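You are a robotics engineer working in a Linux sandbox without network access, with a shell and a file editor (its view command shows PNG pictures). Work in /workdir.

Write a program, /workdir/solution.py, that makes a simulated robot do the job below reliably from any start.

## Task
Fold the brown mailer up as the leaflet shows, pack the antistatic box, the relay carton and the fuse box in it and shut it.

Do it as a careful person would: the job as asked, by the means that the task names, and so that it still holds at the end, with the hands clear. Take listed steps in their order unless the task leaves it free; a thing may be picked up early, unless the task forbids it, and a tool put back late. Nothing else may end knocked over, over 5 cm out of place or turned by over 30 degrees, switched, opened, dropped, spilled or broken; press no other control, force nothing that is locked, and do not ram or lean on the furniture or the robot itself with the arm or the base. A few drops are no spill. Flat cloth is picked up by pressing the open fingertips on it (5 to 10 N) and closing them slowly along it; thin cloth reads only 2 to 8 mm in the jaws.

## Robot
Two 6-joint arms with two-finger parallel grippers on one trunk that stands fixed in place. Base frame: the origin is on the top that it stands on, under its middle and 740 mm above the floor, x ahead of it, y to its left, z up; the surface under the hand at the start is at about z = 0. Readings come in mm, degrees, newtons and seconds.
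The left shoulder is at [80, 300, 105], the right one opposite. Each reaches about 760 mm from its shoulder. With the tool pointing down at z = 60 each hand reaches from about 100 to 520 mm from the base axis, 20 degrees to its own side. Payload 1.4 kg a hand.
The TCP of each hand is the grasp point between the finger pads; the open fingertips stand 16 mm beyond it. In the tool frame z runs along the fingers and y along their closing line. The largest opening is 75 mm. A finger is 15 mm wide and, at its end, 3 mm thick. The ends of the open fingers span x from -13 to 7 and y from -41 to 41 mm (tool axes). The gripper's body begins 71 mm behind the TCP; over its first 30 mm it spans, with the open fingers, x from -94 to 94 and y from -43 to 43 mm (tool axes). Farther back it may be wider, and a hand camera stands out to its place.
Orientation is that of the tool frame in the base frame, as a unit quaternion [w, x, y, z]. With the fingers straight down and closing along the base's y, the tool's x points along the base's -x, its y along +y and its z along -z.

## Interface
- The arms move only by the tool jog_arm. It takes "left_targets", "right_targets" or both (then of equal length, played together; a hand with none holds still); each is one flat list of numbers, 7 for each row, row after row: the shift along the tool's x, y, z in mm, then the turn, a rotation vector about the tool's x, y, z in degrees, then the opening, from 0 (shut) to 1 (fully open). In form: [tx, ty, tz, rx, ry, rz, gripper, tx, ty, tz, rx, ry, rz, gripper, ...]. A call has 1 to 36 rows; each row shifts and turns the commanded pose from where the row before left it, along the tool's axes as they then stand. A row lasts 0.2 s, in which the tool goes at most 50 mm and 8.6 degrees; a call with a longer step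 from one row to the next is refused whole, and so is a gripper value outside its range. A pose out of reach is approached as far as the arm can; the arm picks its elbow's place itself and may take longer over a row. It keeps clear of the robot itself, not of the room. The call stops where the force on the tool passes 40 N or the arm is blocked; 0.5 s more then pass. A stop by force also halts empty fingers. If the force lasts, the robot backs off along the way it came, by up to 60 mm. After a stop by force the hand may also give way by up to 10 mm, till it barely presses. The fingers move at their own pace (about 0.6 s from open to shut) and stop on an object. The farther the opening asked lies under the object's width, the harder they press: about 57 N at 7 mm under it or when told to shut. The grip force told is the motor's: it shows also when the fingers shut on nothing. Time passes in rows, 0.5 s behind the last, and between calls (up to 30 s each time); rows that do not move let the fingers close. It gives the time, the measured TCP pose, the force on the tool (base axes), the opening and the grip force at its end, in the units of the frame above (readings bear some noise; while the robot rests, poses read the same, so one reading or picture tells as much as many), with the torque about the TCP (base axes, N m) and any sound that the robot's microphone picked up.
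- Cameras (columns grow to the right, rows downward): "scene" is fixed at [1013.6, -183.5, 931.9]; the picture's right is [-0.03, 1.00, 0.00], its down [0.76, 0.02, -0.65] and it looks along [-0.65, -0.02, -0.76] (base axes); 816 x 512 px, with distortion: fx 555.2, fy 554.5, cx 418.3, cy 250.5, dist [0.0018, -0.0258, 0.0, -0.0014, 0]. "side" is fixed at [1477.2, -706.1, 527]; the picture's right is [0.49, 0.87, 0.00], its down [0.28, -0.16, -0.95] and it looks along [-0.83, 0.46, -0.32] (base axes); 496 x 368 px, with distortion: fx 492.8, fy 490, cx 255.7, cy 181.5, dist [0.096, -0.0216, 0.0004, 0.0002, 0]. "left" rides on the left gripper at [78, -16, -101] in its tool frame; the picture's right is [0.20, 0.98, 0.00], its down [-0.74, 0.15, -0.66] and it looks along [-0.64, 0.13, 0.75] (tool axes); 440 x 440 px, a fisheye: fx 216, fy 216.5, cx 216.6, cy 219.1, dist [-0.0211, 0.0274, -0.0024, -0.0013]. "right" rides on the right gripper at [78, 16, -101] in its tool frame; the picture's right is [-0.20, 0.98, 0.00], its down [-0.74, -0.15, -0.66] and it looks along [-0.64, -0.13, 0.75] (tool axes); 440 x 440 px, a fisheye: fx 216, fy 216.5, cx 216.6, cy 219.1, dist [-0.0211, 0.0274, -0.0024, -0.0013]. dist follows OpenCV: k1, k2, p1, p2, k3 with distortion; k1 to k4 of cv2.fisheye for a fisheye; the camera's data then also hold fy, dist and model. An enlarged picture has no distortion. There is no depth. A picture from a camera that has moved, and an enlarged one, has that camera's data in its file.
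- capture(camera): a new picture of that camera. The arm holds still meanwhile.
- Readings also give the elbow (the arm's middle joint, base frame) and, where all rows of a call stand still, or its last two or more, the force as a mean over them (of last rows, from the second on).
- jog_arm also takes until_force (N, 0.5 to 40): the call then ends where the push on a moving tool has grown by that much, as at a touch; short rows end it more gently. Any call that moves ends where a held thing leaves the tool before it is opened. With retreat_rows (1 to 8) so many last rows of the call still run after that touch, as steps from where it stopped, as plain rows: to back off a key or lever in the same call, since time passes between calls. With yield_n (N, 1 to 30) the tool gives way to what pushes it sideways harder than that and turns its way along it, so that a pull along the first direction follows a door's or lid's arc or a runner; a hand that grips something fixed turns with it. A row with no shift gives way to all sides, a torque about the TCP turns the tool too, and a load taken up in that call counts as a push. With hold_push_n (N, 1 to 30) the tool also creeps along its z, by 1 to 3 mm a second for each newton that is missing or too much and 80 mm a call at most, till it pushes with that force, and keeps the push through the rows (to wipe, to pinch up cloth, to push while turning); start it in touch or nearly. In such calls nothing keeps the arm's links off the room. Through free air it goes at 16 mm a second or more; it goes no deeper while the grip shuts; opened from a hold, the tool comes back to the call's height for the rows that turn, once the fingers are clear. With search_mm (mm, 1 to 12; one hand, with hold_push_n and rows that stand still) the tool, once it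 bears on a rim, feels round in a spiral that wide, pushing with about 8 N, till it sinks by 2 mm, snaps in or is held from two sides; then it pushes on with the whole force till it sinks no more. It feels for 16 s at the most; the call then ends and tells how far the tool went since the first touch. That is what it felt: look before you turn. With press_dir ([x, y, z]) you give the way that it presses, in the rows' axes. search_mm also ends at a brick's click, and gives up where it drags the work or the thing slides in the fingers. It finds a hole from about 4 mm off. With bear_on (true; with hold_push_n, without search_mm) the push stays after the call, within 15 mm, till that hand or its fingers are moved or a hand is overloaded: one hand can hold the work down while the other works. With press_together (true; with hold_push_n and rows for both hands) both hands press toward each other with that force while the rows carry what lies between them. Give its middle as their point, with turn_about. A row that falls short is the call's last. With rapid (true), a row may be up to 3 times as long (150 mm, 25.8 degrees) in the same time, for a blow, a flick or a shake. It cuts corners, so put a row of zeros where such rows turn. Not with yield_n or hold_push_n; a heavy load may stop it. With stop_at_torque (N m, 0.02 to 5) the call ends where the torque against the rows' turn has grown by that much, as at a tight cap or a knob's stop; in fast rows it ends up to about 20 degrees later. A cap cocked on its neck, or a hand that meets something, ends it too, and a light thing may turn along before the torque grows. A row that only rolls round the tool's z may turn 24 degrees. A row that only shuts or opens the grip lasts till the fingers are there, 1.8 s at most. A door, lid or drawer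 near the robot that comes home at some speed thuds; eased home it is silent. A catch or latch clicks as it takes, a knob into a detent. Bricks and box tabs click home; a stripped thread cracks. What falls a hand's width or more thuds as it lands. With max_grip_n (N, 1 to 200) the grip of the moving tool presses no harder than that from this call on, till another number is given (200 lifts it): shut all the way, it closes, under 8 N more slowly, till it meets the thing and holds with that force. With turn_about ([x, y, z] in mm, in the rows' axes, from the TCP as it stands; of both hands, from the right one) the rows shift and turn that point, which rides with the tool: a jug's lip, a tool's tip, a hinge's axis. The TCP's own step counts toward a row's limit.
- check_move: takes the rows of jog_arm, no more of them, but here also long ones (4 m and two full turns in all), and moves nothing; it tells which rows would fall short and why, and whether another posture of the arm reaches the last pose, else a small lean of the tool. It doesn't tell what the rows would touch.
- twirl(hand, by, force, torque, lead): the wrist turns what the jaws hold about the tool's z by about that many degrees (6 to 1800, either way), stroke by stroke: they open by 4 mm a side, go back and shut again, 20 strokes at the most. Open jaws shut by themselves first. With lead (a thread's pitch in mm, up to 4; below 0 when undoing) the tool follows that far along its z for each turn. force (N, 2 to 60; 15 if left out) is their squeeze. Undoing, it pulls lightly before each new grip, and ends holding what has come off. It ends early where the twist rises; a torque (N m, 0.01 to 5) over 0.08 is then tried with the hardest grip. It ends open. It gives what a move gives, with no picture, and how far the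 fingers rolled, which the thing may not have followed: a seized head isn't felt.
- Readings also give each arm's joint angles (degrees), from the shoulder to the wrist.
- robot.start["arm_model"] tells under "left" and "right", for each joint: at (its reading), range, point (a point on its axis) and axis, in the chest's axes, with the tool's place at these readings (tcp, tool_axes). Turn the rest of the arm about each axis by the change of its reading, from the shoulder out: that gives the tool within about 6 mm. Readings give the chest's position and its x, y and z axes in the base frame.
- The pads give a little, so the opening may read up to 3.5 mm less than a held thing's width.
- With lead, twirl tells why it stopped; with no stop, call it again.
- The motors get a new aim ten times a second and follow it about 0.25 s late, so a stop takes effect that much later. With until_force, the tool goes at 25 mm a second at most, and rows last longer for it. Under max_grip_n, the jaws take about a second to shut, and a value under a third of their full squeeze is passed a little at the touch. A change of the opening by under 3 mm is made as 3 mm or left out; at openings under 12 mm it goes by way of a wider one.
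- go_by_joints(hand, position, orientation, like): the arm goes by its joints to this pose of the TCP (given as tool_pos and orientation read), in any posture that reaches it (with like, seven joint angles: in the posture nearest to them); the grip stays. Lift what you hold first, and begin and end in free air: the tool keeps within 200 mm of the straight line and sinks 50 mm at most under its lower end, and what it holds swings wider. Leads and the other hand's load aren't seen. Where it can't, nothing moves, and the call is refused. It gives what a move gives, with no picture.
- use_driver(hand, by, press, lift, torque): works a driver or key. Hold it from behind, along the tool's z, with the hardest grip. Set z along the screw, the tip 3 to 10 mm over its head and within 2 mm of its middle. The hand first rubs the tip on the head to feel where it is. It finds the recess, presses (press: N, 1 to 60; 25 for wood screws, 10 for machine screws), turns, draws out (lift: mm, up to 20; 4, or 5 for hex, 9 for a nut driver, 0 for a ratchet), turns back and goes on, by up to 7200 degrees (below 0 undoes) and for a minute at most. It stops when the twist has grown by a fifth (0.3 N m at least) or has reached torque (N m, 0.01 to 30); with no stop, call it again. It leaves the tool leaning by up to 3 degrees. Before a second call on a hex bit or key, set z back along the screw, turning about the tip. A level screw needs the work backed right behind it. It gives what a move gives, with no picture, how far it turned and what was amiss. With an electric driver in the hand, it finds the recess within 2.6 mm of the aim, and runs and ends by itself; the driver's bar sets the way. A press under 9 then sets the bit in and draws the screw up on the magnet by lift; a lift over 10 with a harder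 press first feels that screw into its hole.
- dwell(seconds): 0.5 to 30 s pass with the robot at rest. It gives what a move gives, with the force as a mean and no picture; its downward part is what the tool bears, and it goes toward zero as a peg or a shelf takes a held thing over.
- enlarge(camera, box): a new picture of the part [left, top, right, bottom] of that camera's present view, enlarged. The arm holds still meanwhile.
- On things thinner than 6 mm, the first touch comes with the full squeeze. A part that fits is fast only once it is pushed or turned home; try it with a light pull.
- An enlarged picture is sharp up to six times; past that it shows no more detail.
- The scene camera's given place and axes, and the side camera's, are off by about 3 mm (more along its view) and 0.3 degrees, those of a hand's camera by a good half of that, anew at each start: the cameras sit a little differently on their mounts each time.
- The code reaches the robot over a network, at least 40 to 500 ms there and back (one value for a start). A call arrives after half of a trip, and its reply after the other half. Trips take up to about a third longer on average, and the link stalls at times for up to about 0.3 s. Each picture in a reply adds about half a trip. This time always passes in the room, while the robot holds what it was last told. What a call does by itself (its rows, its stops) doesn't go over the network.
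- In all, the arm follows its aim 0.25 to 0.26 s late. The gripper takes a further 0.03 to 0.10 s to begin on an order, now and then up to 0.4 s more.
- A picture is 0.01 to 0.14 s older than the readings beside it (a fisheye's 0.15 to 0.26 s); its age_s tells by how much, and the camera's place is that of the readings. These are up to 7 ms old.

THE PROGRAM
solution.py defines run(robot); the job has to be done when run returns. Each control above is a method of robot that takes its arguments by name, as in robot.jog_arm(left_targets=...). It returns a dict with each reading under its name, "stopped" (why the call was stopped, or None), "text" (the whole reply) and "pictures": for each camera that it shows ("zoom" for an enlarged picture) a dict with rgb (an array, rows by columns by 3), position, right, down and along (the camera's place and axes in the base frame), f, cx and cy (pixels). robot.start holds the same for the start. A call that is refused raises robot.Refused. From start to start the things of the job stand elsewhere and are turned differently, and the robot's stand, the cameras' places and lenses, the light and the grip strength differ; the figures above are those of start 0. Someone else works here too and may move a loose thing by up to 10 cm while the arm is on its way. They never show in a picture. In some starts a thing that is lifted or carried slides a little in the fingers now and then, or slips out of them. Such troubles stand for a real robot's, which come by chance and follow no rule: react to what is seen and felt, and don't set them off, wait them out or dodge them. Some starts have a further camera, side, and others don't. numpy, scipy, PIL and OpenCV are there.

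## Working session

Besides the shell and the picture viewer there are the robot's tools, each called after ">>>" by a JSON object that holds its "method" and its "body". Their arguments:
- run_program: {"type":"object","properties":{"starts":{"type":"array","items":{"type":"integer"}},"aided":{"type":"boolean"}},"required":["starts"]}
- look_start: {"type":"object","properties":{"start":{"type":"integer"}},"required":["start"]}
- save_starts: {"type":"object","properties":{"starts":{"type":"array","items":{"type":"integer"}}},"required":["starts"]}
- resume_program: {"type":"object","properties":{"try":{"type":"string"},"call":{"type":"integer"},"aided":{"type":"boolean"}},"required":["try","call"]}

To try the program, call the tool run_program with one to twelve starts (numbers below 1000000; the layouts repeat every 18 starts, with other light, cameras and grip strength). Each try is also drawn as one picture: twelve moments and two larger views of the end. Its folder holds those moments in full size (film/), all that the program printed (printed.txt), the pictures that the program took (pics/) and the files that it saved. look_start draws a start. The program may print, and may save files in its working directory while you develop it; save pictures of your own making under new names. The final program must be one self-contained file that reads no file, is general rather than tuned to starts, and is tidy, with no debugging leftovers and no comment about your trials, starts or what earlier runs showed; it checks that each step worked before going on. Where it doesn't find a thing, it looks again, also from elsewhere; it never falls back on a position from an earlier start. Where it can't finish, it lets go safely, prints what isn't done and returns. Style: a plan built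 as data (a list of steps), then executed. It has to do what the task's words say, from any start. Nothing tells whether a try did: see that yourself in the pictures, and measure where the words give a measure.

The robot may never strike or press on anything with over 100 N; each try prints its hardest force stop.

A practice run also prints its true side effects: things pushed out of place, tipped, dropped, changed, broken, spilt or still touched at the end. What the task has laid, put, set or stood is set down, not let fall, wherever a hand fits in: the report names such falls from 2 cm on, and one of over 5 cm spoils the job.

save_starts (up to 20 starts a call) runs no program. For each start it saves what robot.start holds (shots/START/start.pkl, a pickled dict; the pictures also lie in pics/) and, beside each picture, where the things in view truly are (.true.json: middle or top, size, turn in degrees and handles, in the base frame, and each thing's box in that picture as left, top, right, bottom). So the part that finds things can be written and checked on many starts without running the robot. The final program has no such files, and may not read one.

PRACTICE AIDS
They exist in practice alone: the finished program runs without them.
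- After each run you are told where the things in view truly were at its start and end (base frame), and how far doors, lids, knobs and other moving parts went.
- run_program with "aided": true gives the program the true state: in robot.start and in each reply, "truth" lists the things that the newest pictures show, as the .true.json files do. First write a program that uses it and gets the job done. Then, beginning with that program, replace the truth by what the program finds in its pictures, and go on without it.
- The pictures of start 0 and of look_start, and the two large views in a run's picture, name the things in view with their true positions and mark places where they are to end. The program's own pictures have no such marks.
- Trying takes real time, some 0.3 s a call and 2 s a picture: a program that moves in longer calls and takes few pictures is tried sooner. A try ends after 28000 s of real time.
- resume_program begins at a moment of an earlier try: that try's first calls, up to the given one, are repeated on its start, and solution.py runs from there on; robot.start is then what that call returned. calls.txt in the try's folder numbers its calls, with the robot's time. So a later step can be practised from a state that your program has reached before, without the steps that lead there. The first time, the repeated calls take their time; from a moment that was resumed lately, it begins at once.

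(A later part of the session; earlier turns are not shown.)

```bash
cd /workdir; for s in 30 32 33 35 36 37 38 40 41; do echo == $s; grep -E "wall pinch|wall held" runs/066_start$s/out.txt | cut -c1-130 | head -4; awk '/^#13/{exit} /^ look/{l=$0} END{}{if($0~/^ look/)last=$0} END{print last}' runs/066_start$s/out.txt | cut -c1-200; done; echo; awk '/^#9/{p=1}p' runs/066_start36/out.txt | cut -c1-190 | head -70
```

```text
== 30
   . wall pinch c319 l(72,-72,37) e(7,1,-7) o2.1 g53 N2/1 I-=15 (-2.2,1.4,0.5)
   . wall held c320 l(75,-64,34) e(10,0,-10) o2.4 g53 N15/1 F=92 I-=15 (-2.2,1.4,0.5)
   . wall pinch c363 l(71,-69,39) e(6,-3,-4) o2.4 g53 N1/1 FE-=87 t-=41 I-=15 (-1.2,-1.1,-0.5)
   . wall held c364 l(75,-66,37) e(10,-2,-7) o2.4 g53 N16/2 FE-=87 t-=41 I-=15 (-1.0,-0.1,0.5)
 look17 0.83 t=511 M=(374,46,95) moved(1.4,0.2,-0.0) err(1.3,-0.3,0.5) O-=38[39] I-=19[15]
== 32
   . wall pinch c302 l(65,-74,45) e(-0,1,2) o2.6 g53 N1/1 F=78 (-0.8,1.1,0.2)
   . wall held c303 l(66,-62,43) e(1,2,-1) o2.6 g53 N15/1 F=92 (0.2,1.1,0.2)
   . wall pinch c350 l(65,-70,41) e(0,0,-2) o2.5 g53 N0/1 FE-=83 t-=41 I-=67 (0.2,0.5,0.7)
   . wall held c351 l(68,-63,40) e(3,1,-4) o2.5 g53 N17/2 F=92 FE-=83 t-=41 I-=67 (0.2,0.5,0.7)
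 look18 0.81 t=505 M=(365,34,91) moved(0.9,-0.2,0.1) err(-0.2,-1.1,-0.2) O-=35[35] I-=17[15]
== 33
   . wall pinch c370 l(65,-74,44) e(0,2,1) o2.3 g57 N1/1 F=77 (0.2,3.2,-0.0)
   . wall held c371 l(66,-61,40) e(1,3,-4) o2.3 g57 N14/1 F=92 (0.2,3.2,-0.0)
   . wall pinch c412 l(65,-65,43) e(0,-1,-1) o2.3 g57 N2/1 I+=0 t-=39 BE-=88 I-=16 (-0.2,1.8,0.1)
   . wall held c413 l(67,-63,39) e(2,1,-5) o2.3 g57 N15/1 I+=0 t-=39 BE-=88 I-=16 (-0.2,1.8,0.1)
 look20 0.79 t=698 M=(374,37,90) moved(0.5,0.2,-0.0) err(0.8,-1.2,0.0) O-=39[39] I-=18[15]
== 35
   . wall pinch c314 l(64,-76,44) e(-1,-1,1) o2.7 g52 N1/1  (-1.5,0.1,0.1)
   . wall held c315 l(65,-64,42) e(0,0,-2) o2.7 g52 N15/0 F=92 FE-=88 (-0.5,0.1,0.1)
   . wall pinch c357 l(65,-69,45) e(0,-1,1) o2.7 g52 N2/1 FE-=84 I-=66 BE-=89 (-0.1,1.5,0.4)
   . wall held c358 l(66,-63,41) e(1,1,-2) o2.7 g52 N16/1 F=92 FE-=84 I-=66 BE-=89 (-0.1,1.5,0.4)
 look18 0.84 t=511 M=(363,34,90) moved(1.2,-0.2,0.1) err(0.5,-1.1,-0.1) O-=34[35] I-=17[15]
== 36
   . wall pinch c262 r(65,-74,43) e(0,0,-0) o2.3 g57 N1/1  (0.8,1.1,0.1)
   . wall held c263 r(69,-62,41) e(4,2,-3) o2.3 g57 N1/14 F=92 (-1.3,3.0,0.1)
   . wall pinch c303 r(65,-69,42) e(-0,-0,-1) o2.3 g56 N1/1 I+=11 FE+=85 t+=40 (-0.2,0.6,-0.7)
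   . wall held c304 r(67,-64,40) e(2,0,-4) o2.5 g58 N1/16 I+=11 FE+=85 t+=40 F=92 (-0.2,0.6,-0.7)
 look14 0.80 t=493 M=(368,-38,88) moved(-0.8,0.1,-0.1) err(-0.8,-0.1,-0.1) O+=43[42] I+=3[1]
== 37
   . wall pinch c320 l(65,-74,42) e(-0,0,-1) o2.5 g52 N1/1 T=0 (-2.4,1.8,0.6)
   . wall held c321 l(68,-64,40) e(3,1,-4) o2.5 g52 N17/1 F=92 T=0 (-2.4,1.8,0.6)
   . wall pinch c362 l(65,-68,44) e(-0,-0,-0) o2.5 g52 N2/0 FE-=85 T=0 (-1.5,1.5,0.8)
   . wall held c363 l(68,-64,42) e(3,1,-2) o2.6 g52 N15/1 F=92 FE-=85 T=0 (-1.5,1.5,0.8)
 look19 0.83 t=605 M=(363,32,90) moved(0.3,0.5,-0.1) err(1.4,-0.8,-0.6) O-=38[38] I-=15[14]
== 38
   . wall pinch c287 l(65,-76,45) e(0,-1,2) o2.6 g56 N2/2 F=78 (-1.3,1.1,1.0)
   . wall held c288 l(67,-64,43) e(2,-0,-1) o2.6 g56 N18/2 F=92 (-1.3,1.1,1.0)
   . wall pinch c331 l(65,-67,44) e(-0,-1,0) o2.4 g57 N1/1 t-=39 I-=14 (-1.1,2.7,1.2)
   . wall held c332 l(66,-64,42) e(1,1,-2) o2.4 g56 N16/1 t-=39 I-=14 (-1.1,2.7,1.2)
 look18 0.79 t=461 M=(367,33,89) moved(0.4,0.4,-0.0) err(1.2,-0.1,0.0) O-=40[40] I-=16[14]
== 40
   . wall pinch c291 r(65,-75,43) e(-0,1,0) o2.6 g51 N2/2 F=78 T=-1 (1.8,1.7,-0.1)
   . wall held c292 r(66,-61,42) e(1,3,-2) o2.6 g51 N1/14 F=92 T=-1 (1.8,1.7,-0.1)
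   . wall pinch c332 r(66,-69,43) e(1,1,-1) o2.6 g51 N1/2 t+=39 I+=11 (0.8,0.4,-0.3)
   . wall held c333 r(68,-62,41) e(3,3,-3) o2.6 g51 N1/16 F=92 t+=39 I+=11 (0.8,0.4,-0.3)
 look17 0.82 t=512 M=(364,-37,90) moved(-1.1,-0.1,-0.0) err(-0.8,-0.7,0.1) O+=42[42] I+=3[1]
== 41
   . wall pinch c328 r(64,-72,43) e(-1,-0,-0) o2.5 g52 N1/1 T=0 (0.7,2.6,-0.1)
   . wall held c329 r(66,-64,41) e(1,1,-2) o2.5 g52 N2/15 T=0 F=92 O+=39 (0.7,2.6,-0.1)
   . wall pinch c370 r(66,-64,42) e(1,0,-2) o2.5 g52 N1/1 t+=40 I+=10 (-0.7,2.4,-0.4)
   . wall held c371 r(67,-63,40) e(2,2,-4) o2.5 g52 N1/18 t+=40 I+=10 (-0.7,2.4,-0.4)
 look21 0.83 t=536 M=(364,-36,89) moved(-0.5,-0.5,0.1) err(0.3,-1.6,0.1) O+=42[42] I+=1[1]

#9 fold a back ear in c190 t=377
   . back ear 0 c198 l(154,79,29) e(1,-7,1) o0.0 g44 N5/19 BE+=13 B=86 (-0.5,0.4,-0.1)
   . back ear 50 c199 l(139,38,37) e(-1,-2,1) o0.0 g44 N5/19 BE+=52 B=86 (-0.5,0.4,-0.1)
   . back ear 110 c200 l(94,27,42) e(-1,1,3) o0.0 g44 N3/18 BE+=105 B=85 (-0.5,0.4,-0.1)
   . back ear 170 c201 l(61,60,35) e(0,3,-1) o0.0 g44 N3/18 BE+=172 (-0.5,0.4,-0.1)
 look12 0.81 t=416 M=(368,-37,88) moved(-0.2,-0.1,-0.0) err(0.3,-0.5,0.0) BE+=91[89]
#10 fold a front ear in c211 t=416
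   . front ear 0 c218 l(148,-67,35) e(-3,9,-2) o0.0 g39 N6/21 FE+=8 W+=8 (-0.3,0.5,-0.0)
   . front ear 50 c219 l(139,-38,38) e(-0,-0,-1) o0.0 g39 N3/19 FE+=46 W+=8 (-0.3,0.5,-0.0)
   . front ear 110 c220 l(94,-26,39) e(-2,-3,0) o0.0 g39 N1/19 FE+=108 W+=8 (-0.3,0.5,-0.0)
   . front ear 170 c221 l(65,-49,40) e(4,5,4) o0.0 g39 N11/20 FE+=155 F=78 W+=8 (-0.3,0.5,-0.0)
 look13 0.81 t=454 M=(368,-37,88) moved(-0.3,0.3,-0.1) err(-0.0,-0.2,-0.0) FE+=82[81]
#11 pry up a side panel c231 t=454
#12 stand a side panel up c231 t=454
   . in c239 l(224,-7,18) e(7,-1,-3) o0.0 g34 N8/20 I+=11 t+=11 O+=5 (0.0,0.2,0.0)
   . raise 18 c240 l(218,-7,37) e(2,-1,2) o0.0 g34 N4/21 I+=11 t+=12 O+=12 (0.0,0.2,0.0)
   . raise 28 c241 l(205,-7,55) e(-1,-1,2) o0.0 g35 N5/19 I+=8 t+=9 O+=24 (0.0,0.2,0.0)
   . raise 40 c242 l(187,-5,70) e(-3,1,2) o0.0 g34 N3/20 I+=7 t+=8 O+=38 (0.0,0.2,0.0)
   . raise 55 c243 l(167,-5,86) e(-2,1,-1) o0.0 g34 N7/20 I+=6 t+=7 O+=52 (0.0,0.2,0.0)
   . raise 75 c244 l(136,-4,102) e(-1,2,-1) o0.0 g34 N3/20 I+=6 t+=6 O+=72 (0.0,0.2,0.0)
   . raise 95 c245 l(98,-4,105) e(-2,2,-1) o0.0 g35 N6/21 I+=7 FE+=92 t+=9 O+=91 (0.0,0.2,0.0)
 look14 0.80 t=493 M=(368,-38,88) moved(-0.8,0.1,-0.1) err(-0.8,-0.1,-0.1) O+=43[42] I+=3[1]
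#13 roll a side wall over and lock it c253 t=493
   . wall pinch c262 r(65,-74,43) e(0,0,-0) o2.3 g57 N1/1  (0.8,1.1,0.1)
   . wall held c263 r(69,-62,41) e(4,2,-3) o2.3 g57 N1/14 F=92 (-1.3,3.0,0.1)
   . again c265 l(107,-3,70) e(6,3,-0) o32.3 g0 F114.4,-2.9,56.1/99.3,-3.8,84.6 N7/14 I+=9 FE+=90 t+=22 F=92 O+=90 (-1.3,3.0,0.1)
   . over 81 c266 l(104,-4,67) e(-1,2,-1) o32.5 g0 F114.9,-3.4,55.3/92.7,-3.8,79.0 N7/14 I+=9 FE+=90 t+=51 F=92 O+=90 (-1.3,3.0,0.1)
   . over 76 c267 l(104,-4,64) e(3,2,-0) o32.5 g0 F116.4,-3.9,54.0/91.2,-4.1,74.5 N9/14 I+=11 FE+=90 t+=63 F=92 O+=90 (-1.3,3.0,0.1)
   . over 69 c268 l(105,-4,64) e(1,2,4) o32.8 g2 F118.5,-4.2,54.5/91.3,-4.4,72.8 N10/13 I+=14 FE+=90 t+=66 F=92 O+=90 (-1.3,3.0,0.1)
   . over 58 c269 l(105,-4,62) e(-1,2,12) o32.8 g2 F119.9,-4.3,54.7/90.9,-4.4,70.2 N16/12 I+=25 FE+=90 t+=68 F=92 O+=90 (-1.3,3.0,0.1)
   . over 45 c270 l(106,-4,66) e(5,2,25) o32.3 g0 F121.4,-4.1,61.8/90.2,-4.2,70.2 N19/12 I+=24 FE+=90 t+=69 F=92 O+=90 (-1.3,3.0,0.1)
   . over 76 c272 l(103,-4,62) e(2,2,-3) o32.8 g1 F115.9,-4.4,51.8/90.4,-4.4,72.5 N8/13 I+=21 FE+=90 t+=66 F=92 O+=90 (-1.3,3.0,0.1)
   . over 69 c273 l(105,-4,62) e(2,2,2) o33.0 g2 F118.4,-4.2,52.5/90.9,-4.3,70.8 N10/13 I+=23 FE+=90 t+=68 F=92 O+=90 (-1.3,3.0,0.1)
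   . over 58 c274 l(105,-4,62) e(-0,2,12) o32.8 g2 F119.9,-3.9,54.4/90.9,-4.0,69.8 N14/13 I+=24 FE+=90 t+=69 F=92 O+=90 (-1.3,3.0,0.1)
   . over 45 c275 l(106,-4,66) e(5,2,25) o32.3 g0 F121.2,-3.7,61.5/90.0,-3.9,69.9 N19/13 I+=24 FE+=90 t+=70 F=92 O+=90 (-1.3,3.0,0.1)
   . over 76 c277 l(103,-4,62) e(2,2,-3) o32.8 g2 F115.6,-4.4,51.2/90.2,-4.5,71.9 N8/12 I+=20 FE+=90 t+=66 F=92 O+=90 (-1.3,3.0,0.1)
   . over 69 c278 l(104,-4,61) e(2,2,2) o33.0 g1 F118.2,-4.2,52.4/90.6,-4.3,70.6 N10/13 I+=25 FE+=90 t+=68 F=92 O+=90 (-1.3,3.0,0.1)
   . over 58 c279 l(105,-4,62) e(-0,2,12) o33.0 g2 F119.8,-4.3,54.2/90.7,-4.3,69.7 N15/14 I+=24 FE+=90 t+=69 F=92 O+=90 (-1.3,3.0,0.1)
   . over 45 c280 l(106,-4,66) e(5,2,25) o32.5 g0 F121.6,-4.2,61.7/90.2,-4.4,70.0 N18/13 I+=24 FE+=90 t+=70 F=92 O+=90 (-1.3,3.0,0.1)
roll a side wall over and lock it: the inner wall doesn't go down
 look15 0.78 t=566 M=(364,-39,88) moved(-1.2,3.4,-0.2) err(0.1,0.4,0.7) F=88[87] B=83[83] O+=52[51] t+=18[40] I+=32[11]
   . wall pinch c303 r(65,-69,42) e(-0,-0,-1) o2.3 g56 N1/1 I+=11 FE+=85 t+=40 (-0.2,0.6,-0.7)
   . wall held c304 r(67,-64,40) e(2,0,-4) o2.5 g58 N1/16 I+=11 FE+=85 t+=40 F=92 (-0.2,0.6,-0.7)
   . again c306 l(102,-4,72) e(0,2,2) o31.7 g1 F109.0,-4.4,58.4/94.1,-4.3,86.4 N1/15 I+=11 t+=40 F=92 O+=90 (-0.2,0.6,-0.7)
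   . over 81 c307 l(99,-4,63) e(-1,2,-5) o31.7 g0 F109.5,-4.5,51.9/87.5,-4.4,74.7 N5/16 I+=17 t+=66 F=92 O+=90 (-0.2,0.6,-0.7)
   . over 76 c308 l(100,-5,62) e(4,1,-3) o31.7 g1 F112.3,-4.5,52.0/87.6,-4.6,71.8 N8/15 I+=23 t+=68 F=92 O+=90 (-0.2,0.6,-0.7)
   . over 69 c309 l(101,-5,62) e(2,1,3) o31.9 g2 F114.6,-4.8,53.2/88.1,-4.9,70.9 N8/15 I+=25 t+=68 F=92 O+=90 (-0.2,0.6,-0.7)
   . over 58 c310 l(102,-5,63) e(-0,1,13) o31.9 g1 F116.2,-4.9,55.2/88.1,-4.8,70.3 N13/15 I+=25 t+=69 F=92 O+=90 (-0.2,0.6,-0.7)
   . over 45 c311 l(103,-5,66) e(5,1,25) o31.7 g0 F117.9,-4.4,62.1/87.3,-4.6,70.4 N15/15 I+=25 t+=70 F=92 O+=90 (-0.2,0.6,-0.7)
   . over 76 c313 l(101,-5,61) e(2,1,-4) o31.9 g2 F113.4,-5.1,51.1/88.6,-4.8,71.2 N6/15 I+=19 t+=74 F=92 O+=89 (-0.2,0.6,-0.7)
   . over 69 c314 l(102,-5,62) e(1,1,2) o32.1 g2 F115.5,-4.8,52.6/88.8,-4.8,70.5 N8/15 I+=19 t+=74 F=92 O+=89 (-0.2,0.6,-0.7)
   . over 58 c315 l(103,-5,62) e(-0,1,12) o32.1 g2 F116.9,-4.7,54.6/88.7,-4.6,69.8 N14/15 I+=19 t+=74 F=92 O+=89 (-0.2,0.6,-0.7)
   . over 45 c316 l(103,-4,66) e(5,2,25) o31.7 g0 F118.6,-4.4,61.9/88.0,-4.5,70.1 N17/14 I+=18 t+=74 F=92 O+=89 (-0.2,0.6,-0.7)
   . over 76 c318 l(103,-5,61) e(4,1,-4) o31.9 g2 F115.8,-4.7,51.2/90.9,-4.7,71.2 N6/15 I+=18 t+=76 F=92 O+=87 (-0.2,0.6,-0.7)
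   . over 69 c319 l(106,-6,61) e(3,0,2) o32.1 g3 F119.6,-5.9,52.5/92.9,-5.7,70.3 N8/15 I+=18 t+=76 F=92 O+=87 (-0.2,0.6,-0.7)
   . over 58 c320 l(106,-5,62) e(-1,1,12) o32.3 g3 F120.3,-4.8,54.6/91.9,-4.6,69.9 N12/16 I+=18 t+=76 F=92 O+=87 (-0.2,0.6,-0.7)
   . over 45 c321 l(106,-4,66) e(4,2,25) o31.9 g0 F121.5,-4.4,61.7/90.7,-4.4,70.1 N17/14 I+=17 t+=77 F=92 O+=87 (-0.2,0.6,-0.7)
roll a side wall over and lock it: the inner wall doesn't go down
 look16 0.78 t=636 M=(364,-39,87) moved(0.0,0.9,-0.3) err(0.2,0.3,0.4) F=88[87] B=83[84] O+=52[51] t+=22[44] I+=35[12]
   . wall pinch c346 r(66,-67,42) e(1,0,-2) o2.3 g57 N2/1 I+=12 t+=44 (-0.3,1.7,-0.4)
   . wall held c347 r(68,-62,39) e(3,2,-5) o2.3 g57 N1/15 I+=12 t+=44 F=92 (-0.3,1.7,-0.4)
   . again c349 l(101,-5,72) e(-1,1,2) o32.3 g0 F108.2,-5.3,58.0/93.2,-5.4,86.6 N3/15 I+=12 FE+=90 t+=44 F=92 O+=90 (-0.3,1.7,-0.4)
   . over 81 c350 l(99,-6,63) e(0,0,-5) o32.3 g0 F109.9,-5.7,51.3/87.5,-5.6,74.5 N3/15 I+=17 FE+=90 t+=65 F=92 O+=90 (-0.3,1.7,-0.4)
   . over 76 c351 l(100,-6,61) e(4,0,-4) o32.3 g0 F112.9,-5.8,50.7/87.6,-5.9,70.8 N7/15 I+=25 FE+=90 t+=67 F=92 O+=90 (-0.3,1.7,-0.4)
   . over 69 c352 l(102,-6,61) e(2,0,2) o32.5 g1 F115.4,-5.9,51.9/88.4,-6.0,69.9 N9/15 I+=25 FE+=90 t+=68 F=92 O+=90 (-0.3,1.7,-0.4)
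   . over 58 c353 l(103,-6,62) e(-0,-0,11) o32.5 g2 F117.2,-6.2,53.9/88.6,-6.2,69.2 N12/15 I+=25 FE+=90 t+=69 F=92 O+=90 (-0.3,1.7,-0.4)
   . over 45 c354 l(103,-6,65) e(5,0,24) o32.1 g0 F118.6,-5.8,60.5/87.7,-5.8,69.0 N18/13 I+=25 FE+=90 t+=70 F=92 O+=90 (-0.3,1.7,-0.4)
   . over 76 c356 l(101,-6,60) e(1,0,-5) o32.5 g1 F114.0,-6.0,49.8/88.5,-5.8,70.0 N6/15 I+=19 FE+=90 t+=74 F=92 O+=89 (-0.3,1.7,-0.4)
   . over 69 c357 l(103,-6,61) e(2,0,1) o32.5 g2 F116.5,-6.0,51.6/89.4,-5.9,69.5 N8/15 I+=19 FE+=90 t+=74 F=92 O+=89 (-0.3,1.7,-0.4)
   . over 58 c358 l(104,-6,61) e(-0,0,11) o32.8 g2 F118.1,-6.0,53.6/89.2,-5.8,69.0 N13/14 I+=19 FE+=90 t+=74 F=92 O+=89 (-0.3,1.7,-0.4)
```

```bash
cd /workdir; for s in 31 39; do echo == $s; awk '/^#5/{p=1}p' runs/066_start$s/out.txt | cut -c1-170 | head -34; done; echo == 34; cat runs/066_start34/out.txt | cut -c1-200
```

```text
== 31
#5 draw the mailer near c154 t=286
   . slide [140   0   3] [-140    0    3] [-11.1   3.    0. ] [-13.2   2.   -0. ] z [np.float64(4.0), np.float64(3.0)] c157 N10/8  (34.5,65.5,-6.2)
   . slide [140   0   3] [-140    0    3] [ 0.9 -0.8  0. ] [ 0.7 -1.5 -0. ] z [np.float64(4.0), np.float64(3.0)] c158 N10/12  (39.7,76.7,-6.2)
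 look9 0.86 t=310 M=(302,-36,94) moved(-2.9,-9.1,4.0) err(-0.4,-2.9,-0.0)
   . slide [140   0   3] [-140    0    3] [-1.  -0.9  0. ] [-12.8   0.5   0. ] z [np.float64(4.0), np.float64(4.0)] c167 N10/10  (2.7,6.8,-2.0)
   . slide [140   0   3] [-140    0    3] [-0.  -1.9  0. ] [-3.8 -0.3  0. ] z [np.float64(4.0), np.float64(4.0)] c168 N10/10  (4.0,9.7,-3.0)
   . slide [140   0   3] [-140    0    3] [ 0.9 -1.8  0. ] [-0.3 -0.6  0. ] z [np.float64(4.0), np.float64(4.0)] c169 N10/9  (4.1,11.7,-3.0)
 look10 0.86 t=331 M=(293,-32,91) moved(-0.2,-2.2,1.3) err(0.1,-2.5,-0.0)
#6 pry up the front wall c175 t=331
   . pry both c180 r(60,-106,-3) e(-0,1,-5) o74.7 g0 F59.5,-143.5,-4.8/59.6,-68.9,-1.7 N1/18  (-0.1,2.5,0.0)
   . pry down c181 r(60,-107,-3) e(0,-1,0) o74.7 g0 F59.6,-144.4,-4.4/59.6,-69.8,-1.8 N1/20  (-0.1,2.5,0.0)
   . pry shut c182 r(59,-105,-3) e(-0,1,-0) o60.4 g11 F59.4,-135.5,-4.7/59.5,-75.1,-2.2 N1/19  (-0.3,-2.5,0.0)
   . pry 12 c183 r(58,-103,5) e(-1,2,2) o60.2 g11 F58.2,-133.0,9.6/58.1,-73.5,0.2 N1/20 F=11 (-0.3,-2.5,0.0)
   . pry 37 c184 r(59,-95,14) e(-0,5,-1) o50.4 g0 F59.3,-115.5,28.3/59.1,-73.5,0.5 N1/20  (-0.3,-3.5,0.0)
 look11 0.85 t=364 M=(297,-33,92) moved(-0.5,-4.3,0.2) err(-0.3,-1.7,0.2) F=0[0]
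   . pry both c195 r(61,-105,-3) e(1,2,-5) o74.7 g0 F60.8,-142.7,-5.1/60.6,-68.1,-1.7 N2/16  (0.3,1.7,-0.2)
   . pry down c196 r(60,-106,-4) e(-0,-1,-0) o74.5 g0 F60.7,-143.4,-5.2/60.0,-69.0,-2.3 N1/18  (0.3,1.7,-0.2)
   . pry shut c197 r(60,-106,-4) e(-1,-1,-1) o61.0 g6 F60.2,-136.6,-5.2/59.9,-75.6,-2.7 N1/19  (0.1,-3.2,0.8)
   . pry 12 c198 r(60,-102,2) e(-0,4,-0) o53.0 g0 F59.8,-128.0,6.1/59.4,-75.6,-1.5 N1/18  (0.1,-3.2,0.8)
   . pry 37 c199 r(59,-96,15) e(-1,5,-1) o52.4 g0 F59.4,-117.7,28.7/59.1,-73.7,0.3 N0/18  (0.1,-3.2,0.8)
 look12 0.85 t=398 M=(300,-34,92) moved(-1.0,-3.4,0.3) err(-0.2,-2.2,0.5) F=0[0]
   . pry both c209 r(59,-106,-3) e(-1,1,-5) o74.9 g0 F59.4,-143.4,-5.1/59.2,-68.6,-1.7 N1/17  (0.2,1.2,-0.5)
   . pry down c210 r(58,-107,-3) e(-1,-1,0) o74.5 g0 F58.6,-143.8,-4.8/58.4,-69.3,-1.9 N0/20  (0.2,1.2,0.5)
   . pry shut c211 r(59,-106,-4) e(-0,-0,-0) o59.3 g9 F59.4,-136.1,-5.1/59.0,-76.8,-2.5 N1/20  (-0.0,-2.8,0.5)
   . pry 12 c212 r(59,-102,3) e(-1,4,-0) o50.5 g0 F58.7,-127.1,6.3/58.3,-77.1,-1.1 N1/19  (-0.1,-3.8,0.5)
   . pry 37 c213 r(59,-96,14) e(-0,5,-1) o50.0 g0 F58.9,-117.3,27.9/58.6,-75.5,0.5 N1/20  (-0.1,-3.8,0.5)
 look13 0.86 t=431 M=(305,-34,92) moved(-0.9,-5.0,0.5) err(-0.9,-2.2,-0.0) F=0[0]
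   . pry both c223 r(59,-105,-4) e(-1,2,-5) o74.7 g0 F58.7,-142.7,-5.2/58.9,-68.1,-1.8 N1/18  (0.9,2.2,0.0)
   . pry down c224 r(58,-107,-3) e(-0,-1,0) o74.3 g0 F58.4,-143.7,-4.8/58.5,-69.5,-1.8 N1/19  (0.9,2.2,0.0)
   . pry shut c225 r(59,-106,-4) e(-0,-1,0) o60.6 g6 F58.5,-136.7,-4.9/58.6,-76.1,-2.2 N1/19  (-0.3,-2.7,1.0)
   . pry 12 c226 r(58,-102,2) e(-0,4,-1) o53.4 g0 F58.4,-128.9,6.1/58.4,-76.0,-1.2 N1/17  (-0.4,-3.7,1.0)
   . pry 37 c227 r(58,-96,15) e(-1,5,-1) o51.7 g0 F57.6,-117.5,28.8/57.6,-74.2,0.5 N1/18  (-0.4,-3.7,1.0)
 look14 0.84 t=463 M=(310,-35,93) moved(-1.2,-4.7,0.4) err(-0.9,-1.9,0.4) F=0[0]
   . pry both c239 r(58,-105,-3) e(-2,2,-5) o74.5 g0 F58.7,-142.0,-5.0/58.1,-67.6,-2.0 N1/17  (0.9,1.9,-0.4)
== 39
#5 draw the mailer near c170 t=293
   . slide [140   0   3] [-140    0    3] [-10.3   4.5   0. ] [-3.4  4.1  0. ] z [np.float64(5.0), np.float64(2.0)] c173 N10/6  (-37.5,72.2,5.7)
   . slide [140   0   3] [-140    0    3] [-0.4  3.9  0. ] [1.1 3.5 0. ] z [np.float64(5.0), np.float64(2.0)] c174 N9/9  (-38.7,78.1,6.7)
   . slide [140   0   3] [-140    0    3] [1.3 2.3 0. ] [1.5 3.1 0. ] z [np.float64(5.0), np.float64(2.0)] c175 N9/9  (-37.9,79.2,6.7)
 look11 0.85 t=317 M=(296,32,88) moved(-1.2,-3.2,-2.1) err(-0.1,-1.5,0.1)
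#6 pry up the front wall c182 t=317
   . pry both c187 l(55,-105,-3) e(-5,2,-4) o74.7 g0 F55.7,-142.0,-4.6/55.1,-67.3,-0.9 N16/1  (0.1,1.5,-0.1)
   . pry down c188 l(54,-105,-3) e(-1,-0,-0) o74.7 g0 F55.5,-142.4,-4.4/53.0,-67.8,-1.9 N17/1  (0.1,1.5,-0.1)
   . pry shut c189 l(54,-107,-3) e(-2,-2,-1) o57.9 g7 F54.4,-136.0,-4.3/53.4,-78.2,-2.4 N17/1  (0.6,-5.5,-0.1)
   . pry 12 c190 l(53,-103,3) e(-1,4,0) o50.1 g0 F53.2,-127.6,6.4/52.5,-78.0,-0.8 N17/0  (0.6,-5.5,-0.1)
   . pry 37 c191 l(52,-97,15) e(-2,5,1) o51.6 g0 F52.4,-118.6,29.4/51.2,-75.3,1.3 N15/1  (0.6,-5.5,-0.1)
 look12 0.87 t=349 M=(302,33,87) moved(1.3,-6.1,-0.7) err(0.7,-0.6,-0.6) F=0[0]
   . pry both c203 l(56,-104,-3) e(-4,3,-5) o74.4 g0 F56.7,-140.8,-4.7/56.0,-66.4,-1.8 N16/1  (-0.7,0.6,0.6)
   . pry down c204 l(56,-104,-3) e(-0,-1,-0) o74.7 g0 F56.8,-141.7,-4.1/55.7,-67.1,-2.6 N20/2  (-0.7,0.6,0.6)
   . pry shut c205 l(56,-103,-4) e(-0,1,-0) o61.8 g7 F56.6,-133.4,-4.5/55.7,-71.7,-2.7 N19/1  (-0.4,-2.4,-0.4)
   . pry 12 c206 l(55,-101,6) e(-1,1,3) o61.8 g6 F55.7,-131.1,10.8/54.5,-70.3,0.2 N18/1 F=11 (-0.4,-2.4,-0.4)
   . pry 37 c207 l(54,-91,16) e(-2,6,1) o52.2 g0 F55.1,-112.1,31.2/53.5,-69.0,1.7 N17/1  (-0.4,-3.4,-0.4)
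 look13 0.88 t=381 M=(304,32,87) moved(-0.1,-1.9,-0.0) err(0.4,-0.6,-0.7) F=1[0]
   . pry both c219 l(58,-104,-3) e(-2,3,-5) o74.7 g0 F57.9,-141.6,-4.9/57.3,-67.0,-1.0 N17/1  (-0.4,0.6,0.7)
   . pry down c220 l(58,-105,-3) e(0,-1,-0) o74.4 g0 F58.9,-142.4,-4.8/57.2,-68.1,-1.9 N19/0  (-0.4,0.6,0.7)
   . pry shut c221 l(57,-107,-4) e(-1,-2,-1) o57.6 g6 F57.6,-135.5,-4.8/56.4,-78.0,-2.9 N18/1  (1.0,-4.4,-0.3)
   . pry 12 c222 l(56,-103,2) e(-1,3,1) o51.9 g0 F56.3,-128.8,6.1/55.6,-77.5,-1.2 N18/1  (1.0,-4.4,-0.3)
   . pry 37 c223 l(55,-97,15) e(-1,4,1) o51.3 g0 F55.8,-119.0,28.9/54.9,-75.8,1.2 N18/1  (1.0,-4.4,-0.3)
 look14 0.86 t=413 M=(307,33,87) moved(1.1,-3.1,-0.2) err(0.3,-0.8,0.2) F=0[0]
   . pry both c232 l(57,-104,-3) e(-3,3,-5) o74.7 g0 F57.1,-141.8,-4.9/56.7,-67.2,-1.2 N17/0  (-0.3,0.8,-0.2)
   . pry down c233 l(57,-106,-4) e(0,-1,-1) o74.4 g0 F58.1,-142.7,-5.0/56.5,-68.3,-2.7 N18/1  (-0.3,0.8,-0.2)
   . pry shut c234 l(57,-107,-4) e(-0,-2,-1) o58.5 g7 F57.2,-136.0,-4.7/56.3,-77.6,-2.9 N18/0  (0.1,-4.2,-0.2)
   . pry 12 c235 l(56,-102,2) e(-1,4,0) o50.4 g0 F55.9,-127.3,5.8/55.2,-77.3,-1.1 N18/1  (0.2,-5.2,-0.2)
   . pry 37 c236 l(55,-96,15) e(-2,5,0) o49.8 g0 F55.0,-117.2,28.0/54.2,-75.3,1.2 N18/1  (0.2,-5.2,-0.2)
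 look15 0.87 t=441 M=(311,34,86) moved(0.7,-3.2,-0.4) err(-0.2,-1.0,-0.2) F=0[0]
   . pry both c246 l(57,-105,-3) e(-3,2,-5) o74.4 g0 F57.2,-142.6,-4.8/56.6,-68.2,-1.6 N19/1  (0.2,1.0,0.2)
   . pry down c247 l(56,-106,-3) e(-1,-1,-0) o74.4 g0 F57.3,-143.2,-4.6/55.3,-68.8,-2.4 N18/1  (0.2,1.0,0.2)
   . pry shut c248 l(56,-107,-4) e(-1,-2,-1) o58.2 g9 F56.9,-136.3,-4.7/55.7,-78.2,-2.8 N19/1  (0.8,-5.0,-0.8)
   . pry 12 c249 l(54,-105,4) e(-2,1,2) o56.1 g0 F54.4,-133.1,8.4/53.3,-77.8,-0.7 N19/1  (0.8,-5.0,-0.8)
== 34
 calib 11 sightings le ri sc le ri sc le ri sc sc si  rms 0.32 L [-0.   0.   0.2 -0.9 -0.9 -2.4] R [-0.2 -0.4  0.4 -0.1 -0.4  2.6] M-true (1.3,-3.6,-0.1)
  spot antis left 11 86,96,9,172,0 (4.1,-2.3,0.4)
  spot relay left 11 379,-155,9,18,0 (-1.0,3.5,-0.9)
  spot fuse  left 11 441,-42,9,98,0 (2.9,1.7,-0.6)
#0 set the things aside c15 t=12
  spot relay right 1 379,-155,9,18,0 (-0.2,-2.3,-0.4)
  spot antis right 1 86,96,9,172,0 (-7.1,1.7,0.3)
set the things aside: there is no free place on the table
set the things aside: there is no free place on the table
set the things aside: there is no free place on the table
set the things aside: there is no free place on the table
set the things aside: there is no free place on the table
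set the things aside: there is no free place on the table
set the things aside: there is no free place on the table
FAILED set the things aside
```

```bash
cd /workdir; for s in 30 32 33 35 36 37 38 40 41; do echo == $s; awk '/^#6/{p=1} /^#7/{p=0} p' runs/066_start$s/out.txt | grep -E "pry (down|shut|12|37)|look" | cut -c6-150 ; done
```

```text
== 30
pry down c178 l(66,-108,0) e(1,-1,0) o74.9 g0 F66.3,-145.6,-0.7/65.9,-70.7,1.5 N20/2  (1.0,1.0,0.0)
pry shut c179 l(66,-106,1) e(1,1,1) o64.4 g12 F66.4,-138.4,-0.6/66.0,-74.0,1.9 N19/1  (1.0,-0.0,0.0)
pry 12 c180 l(66,-104,8) e(-0,1,-0) o64.4 g12 F66.0,-136.2,12.9/65.5,-72.7,2.5 N19/1 F=12 (1.0,-0.0,0.0)
pry 37 c181 l(65,-97,20) e(-1,3,-1) o64.4 g11 F65.1,-123.9,37.7/64.8,-70.1,2.2 N17/1 F=36 (1.0,-0.0,0.0)
11 0.87 t=316 M=(295,35,90) moved(1.1,0.9,0.6) err(-0.9,-1.0,0.6) F=12[11]
== 32
pry down c178 l(58,-105,-2) e(-0,-0,-0) o74.7 g0 F58.1,-142.8,-3.1/58.2,-68.2,-0.4 N19/0  (0.6,1.1,0.0)
pry shut c179 l(58,-105,-2) e(-1,1,0) o63.3 g7 F57.7,-136.1,-2.9/57.9,-72.9,-0.3 N18/1  (0.7,-1.9,0.0)
pry 12 c180 l(57,-103,6) e(-1,1,1) o63.2 g6 F57.2,-134.1,11.2/57.3,-71.7,1.0 N19/1 F=12 (0.7,-1.9,0.0)
pry 37 c181 l(58,-96,20) e(-0,3,1) o63.2 g6 F58.0,-121.9,37.2/57.5,-69.3,2.1 N20/0 F=36 (0.7,-1.9,0.0)
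12 0.87 t=324 M=(292,32,90) moved(-0.4,1.6,0.6) err(-1.1,-1.5,-0.4) F=10[11]
== 33
pry down c221 l(58,-105,-1) e(0,-1,0) o74.7 g0 F58.0,-142.7,-2.7/58.2,-68.1,-0.1 N17/1  (0.1,1.4,-0.1)
pry shut c222 l(58,-105,-1) e(0,0,0) o71.6 g6 F58.1,-140.4,-2.9/58.4,-68.8,-0.1 N19/1  (0.1,1.4,-0.1)
pry 12 c223 l(59,-100,6) e(1,4,-0) o60.1 g0 F59.1,-129.4,10.5/58.8,-69.9,1.6 N21/2  (0.1,0.4,-0.1)
pry 37 c224 l(57,-90,17) e(-1,8,-5) o51.1 g0 F57.2,-111.4,30.4/56.5,-68.4,2.7 N15/1  (0.2,-1.6,-0.1)
13 0.87 t=441 M=(294,35,89) moved(0.7,0.6,0.6) err(-0.3,-1.7,0.7) F=-1[0]
pry down c237 l(57,-107,-2) e(0,-1,-0) o75.1 g0 F56.7,-144.1,-4.2/56.9,-69.1,-0.3 N18/1  (0.4,1.7,-0.7)
pry shut c238 l(56,-109,-2) e(-0,-4,0) o64.6 g9 F56.1,-141.7,-3.4/56.8,-77.2,-0.2 N20/1  (1.5,-6.2,-0.7)
pry 12 c239 l(56,-108,6) e(-0,1,1) o64.4 g8 F56.1,-140.0,11.1/56.4,-76.3,1.5 N17/0 F=11 (1.5,-6.2,-0.7)
pry 37 c240 l(54,-100,20) e(-2,4,2) o64.4 g8 F54.7,-126.6,37.8/54.3,-72.4,3.0 N19/1 F=36 (1.5,-6.2,-0.7)
14 0.84 t=476 M=(299,37,89) moved(1.5,-5.2,-0.0) err(-0.0,-1.0,0.6) F=10[11]
== 35
pry down c185 l(58,-106,-3) e(-0,-0,-0) o74.5 g0 F58.7,-142.9,-4.8/58.2,-68.4,-1.4 N18/2  (-0.4,1.2,-0.2)
pry shut c186 l(58,-106,-3) e(-1,-1,-0) o64.0 g11 F58.3,-138.1,-4.6/57.8,-74.2,-1.6 N18/1  (-0.3,-3.8,-0.2)
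pry 12 c187 l(57,-105,4) e(-1,1,1) o64.0 g11 F56.8,-136.3,8.7/56.4,-72.9,-0.2 N16/2 F=10 (-0.3,-3.8,-0.2)
pry 37 c188 l(57,-97,18) e(-1,3,1) o64.0 g10 F57.0,-124.4,35.0/56.2,-70.4,0.7 N17/1 F=35 (-0.3,-3.8,-0.2)
12 0.87 t=325 M=(294,32,90) moved(0.2,-1.3,0.6) err(0.6,-1.5,-0.2) F=13[11]
== 36
pry down c140 r(59,-106,0) e(-0,-1,0) o74.8 g0 F59.2,-143.2,-1.4/59.4,-68.5,1.6 N1/20  (-0.3,0.2,-0.2)
pry shut c141 r(59,-105,0) e(-0,0,-0) o65.3 g8 F59.3,-137.4,-1.3/59.5,-72.2,1.5 N1/20  (-0.3,-2.7,-0.2)
pry 12 c142 r(58,-103,7) e(-1,2,0) o65.3 g7 F58.0,-135.0,12.5/58.3,-70.6,2.2 N1/20 F=12 (-0.3,-2.7,-0.2)
pry 37 c143 r(59,-96,21) e(-1,3,-0) o64.9 g4 F58.8,-123.2,38.7/58.8,-69.3,2.5 N1/18 F=36 (-0.3,-2.7,-0.2)
9 0.81 t=298 M=(291,-33,91) moved(-0.4,1.1,-0.6) err(-0.1,-0.1,0.7) F=13[12]
== 37
pry down c182 l(60,-106,1) e(-1,-0,0) o74.8 g0 F59.5,-142.9,-0.3/59.6,-68.2,2.7 N20/1 T=0 (-0.5,1.3,-0.0)
pry shut c183 l(59,-105,1) e(-1,-0,0) o63.1 g6 F58.5,-136.9,-0.2/58.6,-73.9,2.4 N20/1 T=0 (-0.5,-0.7,-0.0)
pry 12 c184 l(58,-104,8) e(-0,1,0) o63.1 g6 F58.4,-135.0,12.6/58.5,-72.5,3.4 N19/1 F=11 T=0 (-0.5,-0.7,-0.0)
pry 37 c185 l(59,-94,17) e(1,5,-4) o50.4 g0 F59.0,-115.4,31.1/59.4,-73.2,3.6 N17/1 T=0 (-0.5,-0.7,-0.0)
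12 0.89 t=366 M=(292,30,88) moved(-0.4,-0.9,-0.2) err(1.2,-1.2,-0.2) F=-1[0]
pry down c198 l(59,-106,1) e(-0,-1,-0) o74.9 g0 F58.8,-143.9,-0.1/59.0,-69.0,3.0 N19/1 T=0 (-1.2,1.2,0.2)
pry shut c199 l(59,-106,2) e(-1,0,0) o64.7 g11 F58.7,-138.1,0.1/59.0,-73.5,3.0 N18/1 T=0 (-0.1,-1.8,0.2)
pry 12 c200 l(58,-104,8) e(-0,1,-1) o64.7 g10 F58.2,-136.1,12.7/58.6,-72.1,3.5 N18/1 F=11 T=0 (-0.1,-1.8,0.2)
pry 37 c201 l(60,-98,22) e(1,2,-1) o64.6 g10 F59.4,-125.4,39.5/59.9,-71.4,4.0 N18/1 F=36 T=0 (-0.1,-1.8,0.2)
13 0.88 t=400 M=(293,30,89) moved(0.1,-0.5,0.1) err(0.3,-1.7,-0.1) F=13[12]
== 38
pry down c160 l(58,-107,1) e(-0,-1,-0) o75.0 g0 F57.8,-144.5,-0.9/58.4,-69.6,2.5 N18/1  (-0.4,0.9,0.6)
pry shut c161 l(58,-106,1) e(0,0,0) o66.2 g6 F58.2,-139.0,-0.5/58.7,-72.9,2.7 N18/1  (-0.3,-1.1,0.6)
pry 12 c162 l(57,-105,8) e(-1,1,-0) o64.7 g22 F57.2,-136.6,12.9/57.6,-72.7,3.2 N18/1 F=12 (-0.3,-1.1,0.6)
pry 37 c163 l(57,-98,21) e(-1,2,-2) o64.9 g6 F57.1,-125.3,38.6/57.5,-71.1,2.9 N17/0 F=36 (-0.3,-1.1,0.6)
12 0.89 t=277 M=(295,32,89) moved(0.3,1.6,0.4) err(-0.3,-1.3,-0.2) F=12[12]
== 40
pry down c177 r(58,-107,-4) e(0,-1,-0) o74.8 g0 F58.3,-144.8,-4.8/58.1,-70.0,-2.2 N1/20  (0.8,1.3,-0.2)
pry shut c178 r(58,-106,-3) e(0,0,0) o60.5 g9 F58.0,-136.3,-4.6/58.0,-75.9,-2.1 N2/20  (0.7,-1.7,0.8)
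pry 12 c179 r(57,-104,4) e(-1,2,1) o60.4 g8 F57.2,-133.9,8.8/57.1,-74.2,-0.4 N2/18 F=11 (0.7,-1.7,0.8)
pry 37 c180 r(58,-96,19) e(-0,4,3) o60.4 g9 F57.9,-121.3,35.4/57.4,-70.9,2.1 N1/21 F=36 (0.7,-1.7,0.8)
12 0.84 t=339 M=(299,-34,92) moved(-0.2,-3.6,0.3) err(-0.9,-1.9,0.6) F=11[9]
== 41
pry down c220 r(59,-104,-2) e(-1,-0,0) o75.0 g0 F59.3,-141.4,-3.6/59.5,-66.4,-0.8 N1/19  (-1.1,1.6,-0.1)
pry shut c221 r(60,-103,-2) e(-1,1,0) o67.8 g10 F59.7,-136.9,-3.7/60.0,-69.1,-1.0 N0/20  (-1.1,0.6,0.9)
pry 12 c222 r(59,-101,6) e(-1,1,1) o67.5 g9 F58.6,-134.5,10.9/58.9,-67.9,0.3 N1/19 F=12 (-1.1,0.6,0.9)
pry 37 c223 r(60,-92,15) e(0,4,-4) o50.0 g0 F60.4,-113.3,28.5/60.2,-71.6,1.1 N1/17 F=10 (-1.1,-0.4,0.9)
16 0.80 t=378 M=(292,-33,91) moved(-0.6,2.9,-0.8) err(0.4,-1.7,-0.7) F=11[10]
```

```bash
cd /workdir; for s in 30 31 32 33 35 36 37 38 39 40 41; do echo == $s; awk '/^#3 /{p=1} /^#4/{p=0} /^#11/{p=1} /^#12/{p=0} p' runs/066_start$s/out.txt | grep -E "pry (shut|62|42)|look" | cut -c6-150 ; done
```

```text
== 30
pry shut c111 l(-134,206,1) e(1,0,-0) o51.4 g16 F-108.2,205.8,2.7/-159.5,206.1,0.3 N16/1  (-3.1,0.6,-0.0)
pry 62 c113 l(-116,207,25) e(4,1,-1) o50.8 g10 F-103.3,207.1,3.0/-129.6,206.5,46.5 N23/2 W-=62 (-1.4,2.9,1.0)
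8 0.86 t=188 M=(388,64,84) moved(-2.2,2.3,2.1) err(0.1,-0.4,0.1) W-=29[28]
pry shut c277 r(222,-39,-4) e(-1,-1,-0) o64.8 g12 F254.2,-39.3,-4.9/189.5,-39.5,-2.5 N1/20  (-1.2,1.0,-0.4)
pry 42 c279 r(209,-43,18) e(-6,-3,-1) o64.8 g10 F235.5,-43.0,36.0/182.3,-42.3,-1.0 N1/22 I-=37 (-0.2,-0.1,0.6)
16 0.86 t=477 M=(375,44,95) moved(1.5,-3.8,1.1) err(-0.1,-1.6,0.5) I-=12[12]
== 31
pry shut c115 r(-134,207,3) e(-1,0,-0) o58.9 g7 F-104.6,206.9,3.3/-163.5,207.6,1.8 N1/18  (1.1,0.8,-0.0)
pry 62 c117 r(-115,209,29) e(4,1,-1) o54.7 g8 F-100.7,208.4,5.6/-128.5,208.7,52.7 N2/18 W+=62 (1.0,-0.2,-0.0)
7 0.91 t=215 M=(389,-67,98) moved(-0.5,-2.1,-0.0) err(-1.5,-1.9,-0.0) W+=30[29]
== 32
pry shut c115 l(-136,206,2) e(-2,-0,0) o53.5 g10 F-109.4,206.3,3.0/-162.9,206.7,1.7 N18/1  (-2.1,0.7,1.0)
pry 62 c117 l(-116,209,26) e(5,3,-2) o53.4 g10 F-103.1,209.7,2.9/-129.8,209.2,49.1 N23/1 W-=62 (-1.2,1.9,1.0)
8 0.85 t=193 M=(386,62,85) moved(-3.8,1.3,1.5) err(-0.5,-1.3,-0.5) W-=28[28]
pry shut c267 r(224,-34,-2) e(1,0,0) o61.0 g11 F254.9,-34.4,-3.2/193.9,-34.4,-1.5 N1/19  (-3.5,1.5,0.2)
pry 42 c269 r(213,-34,22) e(-5,0,4) o60.8 g10 F237.7,-34.2,39.5/188.5,-34.2,3.8 N1/18 I-=37 (-2.5,1.5,0.2)
17 0.84 t=475 M=(365,33,91) moved(-3.6,-0.4,-0.1) err(-1.2,-1.9,-0.3) I-=9[10]
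== 33
pry shut c149 l(-134,207,3) e(-1,-0,0) o62.6 g7 F-102.2,206.6,4.2/-164.8,207.3,2.7 N19/1  (-1.0,-0.1,-0.0)
pry 62 c151 l(-113,210,25) e(4,4,-8) o42.1 g0 F-101.8,210.5,7.2/-124.0,210.0,43.0 N15/1 W-=4 (0.1,-1.0,-0.0)
9 0.82 t=271 M=(380,74,82) moved(0.5,-2.8,0.3) err(0.3,-1.9,0.3) W-=5[4]
pry shut c163 l(-133,207,4) e(-1,-1,-0) o63.0 g10 F-101.2,206.3,4.8/-164.2,207.9,3.4 N18/1  (-1.3,1.7,-0.3)
pry 62 c165 l(-114,212,33) e(2,5,-1) o51.7 g12 F-101.3,211.7,10.1/-127.0,212.0,55.0 N17/1 W-=66 (0.9,0.0,-0.3)
10 0.81 t=304 M=(381,75,82) moved(1.4,-1.1,-0.1) err(0.6,-2.1,0.2) W-=31[31]
pry shut c330 r(224,-36,-4) e(-0,-0,-0) o64.4 g11 F256.6,-36.5,-5.0/192.3,-36.4,-2.8 N1/19  (-3.8,1.1,-0.5)
pry 42 c332 r(208,-46,20) e(-9,-10,1) o64.3 g10 F234.7,-46.2,38.1/182.2,-45.7,1.0 N2/19 I-=37 (-0.9,-7.9,-0.5)
19 0.84 t=659 M=(374,36,90) moved(-1.6,-9.3,-0.4) err(0.3,-1.4,0.1) I-=11[13]
== 35
pry shut c121 l(-137,207,3) e(-2,0,-0) o55.9 g8 F-109.5,206.8,3.6/-165.4,208.0,2.5 N19/1  (-2.1,0.7,1.0)
pry 62 c123 l(-118,210,26) e(5,3,-3) o54.7 g9 F-104.1,209.9,2.6/-131.7,210.0,49.9 N20/2 W-=62 (-2.1,0.7,1.0)
8 0.84 t=191 M=(385,64,83) moved(-3.3,1.3,0.8) err(-0.0,-0.3,-0.2) W-=31[29]
pry shut c274 r(223,-33,-2) e(-1,-0,-0) o62.9 g10 F254.2,-33.4,-3.4/191.3,-33.5,-1.3 N1/20  (-2.8,0.8,0.0)
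pry 42 c276 r(211,-33,22) e(-5,0,3) o62.7 g10 F236.1,-33.2,40.5/185.5,-33.0,3.4 N2/19 I-=38 (-2.8,0.8,0.0)
17 0.86 t=478 M=(363,32,90) moved(-2.6,-0.2,-0.1) err(0.2,-0.9,-0.1) I-=10[10]
== 36
pry shut c87 r(-135,206,4) e(-1,0,0) o52.9 g9 F-108.8,205.2,5.2/-161.6,206.0,3.5 N2/18  (2.1,0.7,-1.0)
pry 62 c89 r(-116,206,27) e(5,1,-3) o52.9 g8 F-102.8,206.0,4.3/-130.1,206.4,49.6 N2/20 W+=62 (1.1,0.9,-1.0)
6 0.87 t=170 M=(391,-61,96) moved(1.1,1.6,-1.6) err(-1.1,-0.1,0.4) W+=29[28]
== 37
pry shut c112 l(-133,208,2) e(1,2,0) o55.4 g11 F-105.4,208.0,3.1/-160.8,208.1,1.1 N20/2  (-2.1,0.7,1.0)
pry 62 c114 l(-115,205,21) e(4,-3,-7) o55.0 g8 F-100.2,205.3,-2.0/-129.0,205.6,44.9 N17/1 W-=62 (-2.1,0.7,1.0)
8 0.91 t=213 M=(392,59,81) moved(-1.5,0.1,0.5) err(0.7,-0.6,-0.5) W-=30[28]
pry shut c286 r(224,-35,-1) e(-1,-0,-0) o64.6 g10 F256.0,-35.0,-2.0/191.5,-34.9,0.2 N2/18 T=0 (-4.2,2.1,0.5)
pry 42 c288 r(213,-34,21) e(-5,1,1) o64.5 g9 F239.1,-34.1,39.3/186.0,-34.1,2.7 N1/17 I-=35 T=0 (-4.2,2.1,0.5)
18 0.86 t=572 M=(364,32,90) moved(-3.1,-0.3,-0.0) err(1.1,-2.3,-0.5) I-=8[9]
== 38
pry shut c106 l(-134,208,4) e(0,0,0) o52.6 g6 F-107.6,207.6,4.7/-160.2,207.6,2.7 N20/2  (-2.1,0.7,1.0)
pry 62 c108 l(-116,210,25) e(4,2,-3) o52.4 g6 F-102.2,210.1,2.9/-129.0,209.7,48.0 N19/2 W-=62 (-2.1,0.7,1.0)
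9 0.85 t=163 M=(386,66,84) moved(-4.2,0.5,0.9) err(0.0,-1.0,-0.1) W-=30[28]
pry shut c254 r(226,-36,-2) e(1,-0,-0) o65.8 g7 F259.0,-36.2,-3.3/193.2,-36.0,-0.9 N1/17 T=0 (-3.3,0.5,0.7)
pry 42 c256 r(214,-35,20) e(-5,1,-1) o65.6 g6 F240.3,-35.2,39.1/187.2,-34.7,0.5 N1/16 I-=35 T=0 (-3.3,0.5,0.7)
17 0.86 t=432 M=(367,33,89) moved(-3.4,0.0,-0.2) err(-0.1,-0.5,0.1) I-=9[11]
== 39
pry shut c128 l(-136,208,1) e(-2,-0,-0) o60.3 g8 F-106.0,208.0,1.5/-166.3,207.7,0.2 N18/1  (-1.0,-0.2,-0.0)
pry 62 c130 l(-116,212,27) e(4,4,-2) o54.9 g9 F-102.5,212.5,3.3/-130.1,211.3,50.7 N23/2 W-=62 (0.0,0.0,1.0)
9 0.82 t=222 M=(385,67,82) moved(-1.3,1.2,-0.1) err(-0.0,-0.6,-0.1) W-=29[29]
== 40
pry shut c121 r(-134,206,1) e(-1,1,-0) o57.8 g6 F-105.2,205.9,1.7/-163.0,207.0,0.3 N1/17  (2.3,1.7,-1.0)
pry 62 c123 r(-115,209,27) e(4,3,-1) o54.8 g10 F-100.9,208.6,3.0/-128.7,209.4,50.2 N1/20 W+=62 (2.3,1.7,-1.0)
9 0.88 t=216 M=(386,-66,98) moved(1.8,-0.9,-0.7) err(-1.5,-2.5,0.3) W+=30[29]
== 41
pry shut c158 r(-133,205,1) e(0,-0,0) o55.5 g11 F-105.2,204.9,1.9/-160.6,205.2,-0.0 N2/19  (2.0,-0.3,0.0)
pry 62 c160 r(-115,207,26) e(3,2,-1) o55.0 g8 F-101.1,207.4,2.6/-129.2,207.4,49.9 N2/19 W+=62 (2.0,-0.3,0.0)
12 0.88 t=248 M=(383,-62,99) moved(1.3,-0.1,-0.5) err(-0.6,0.2,-0.5) W+=30[28]
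```

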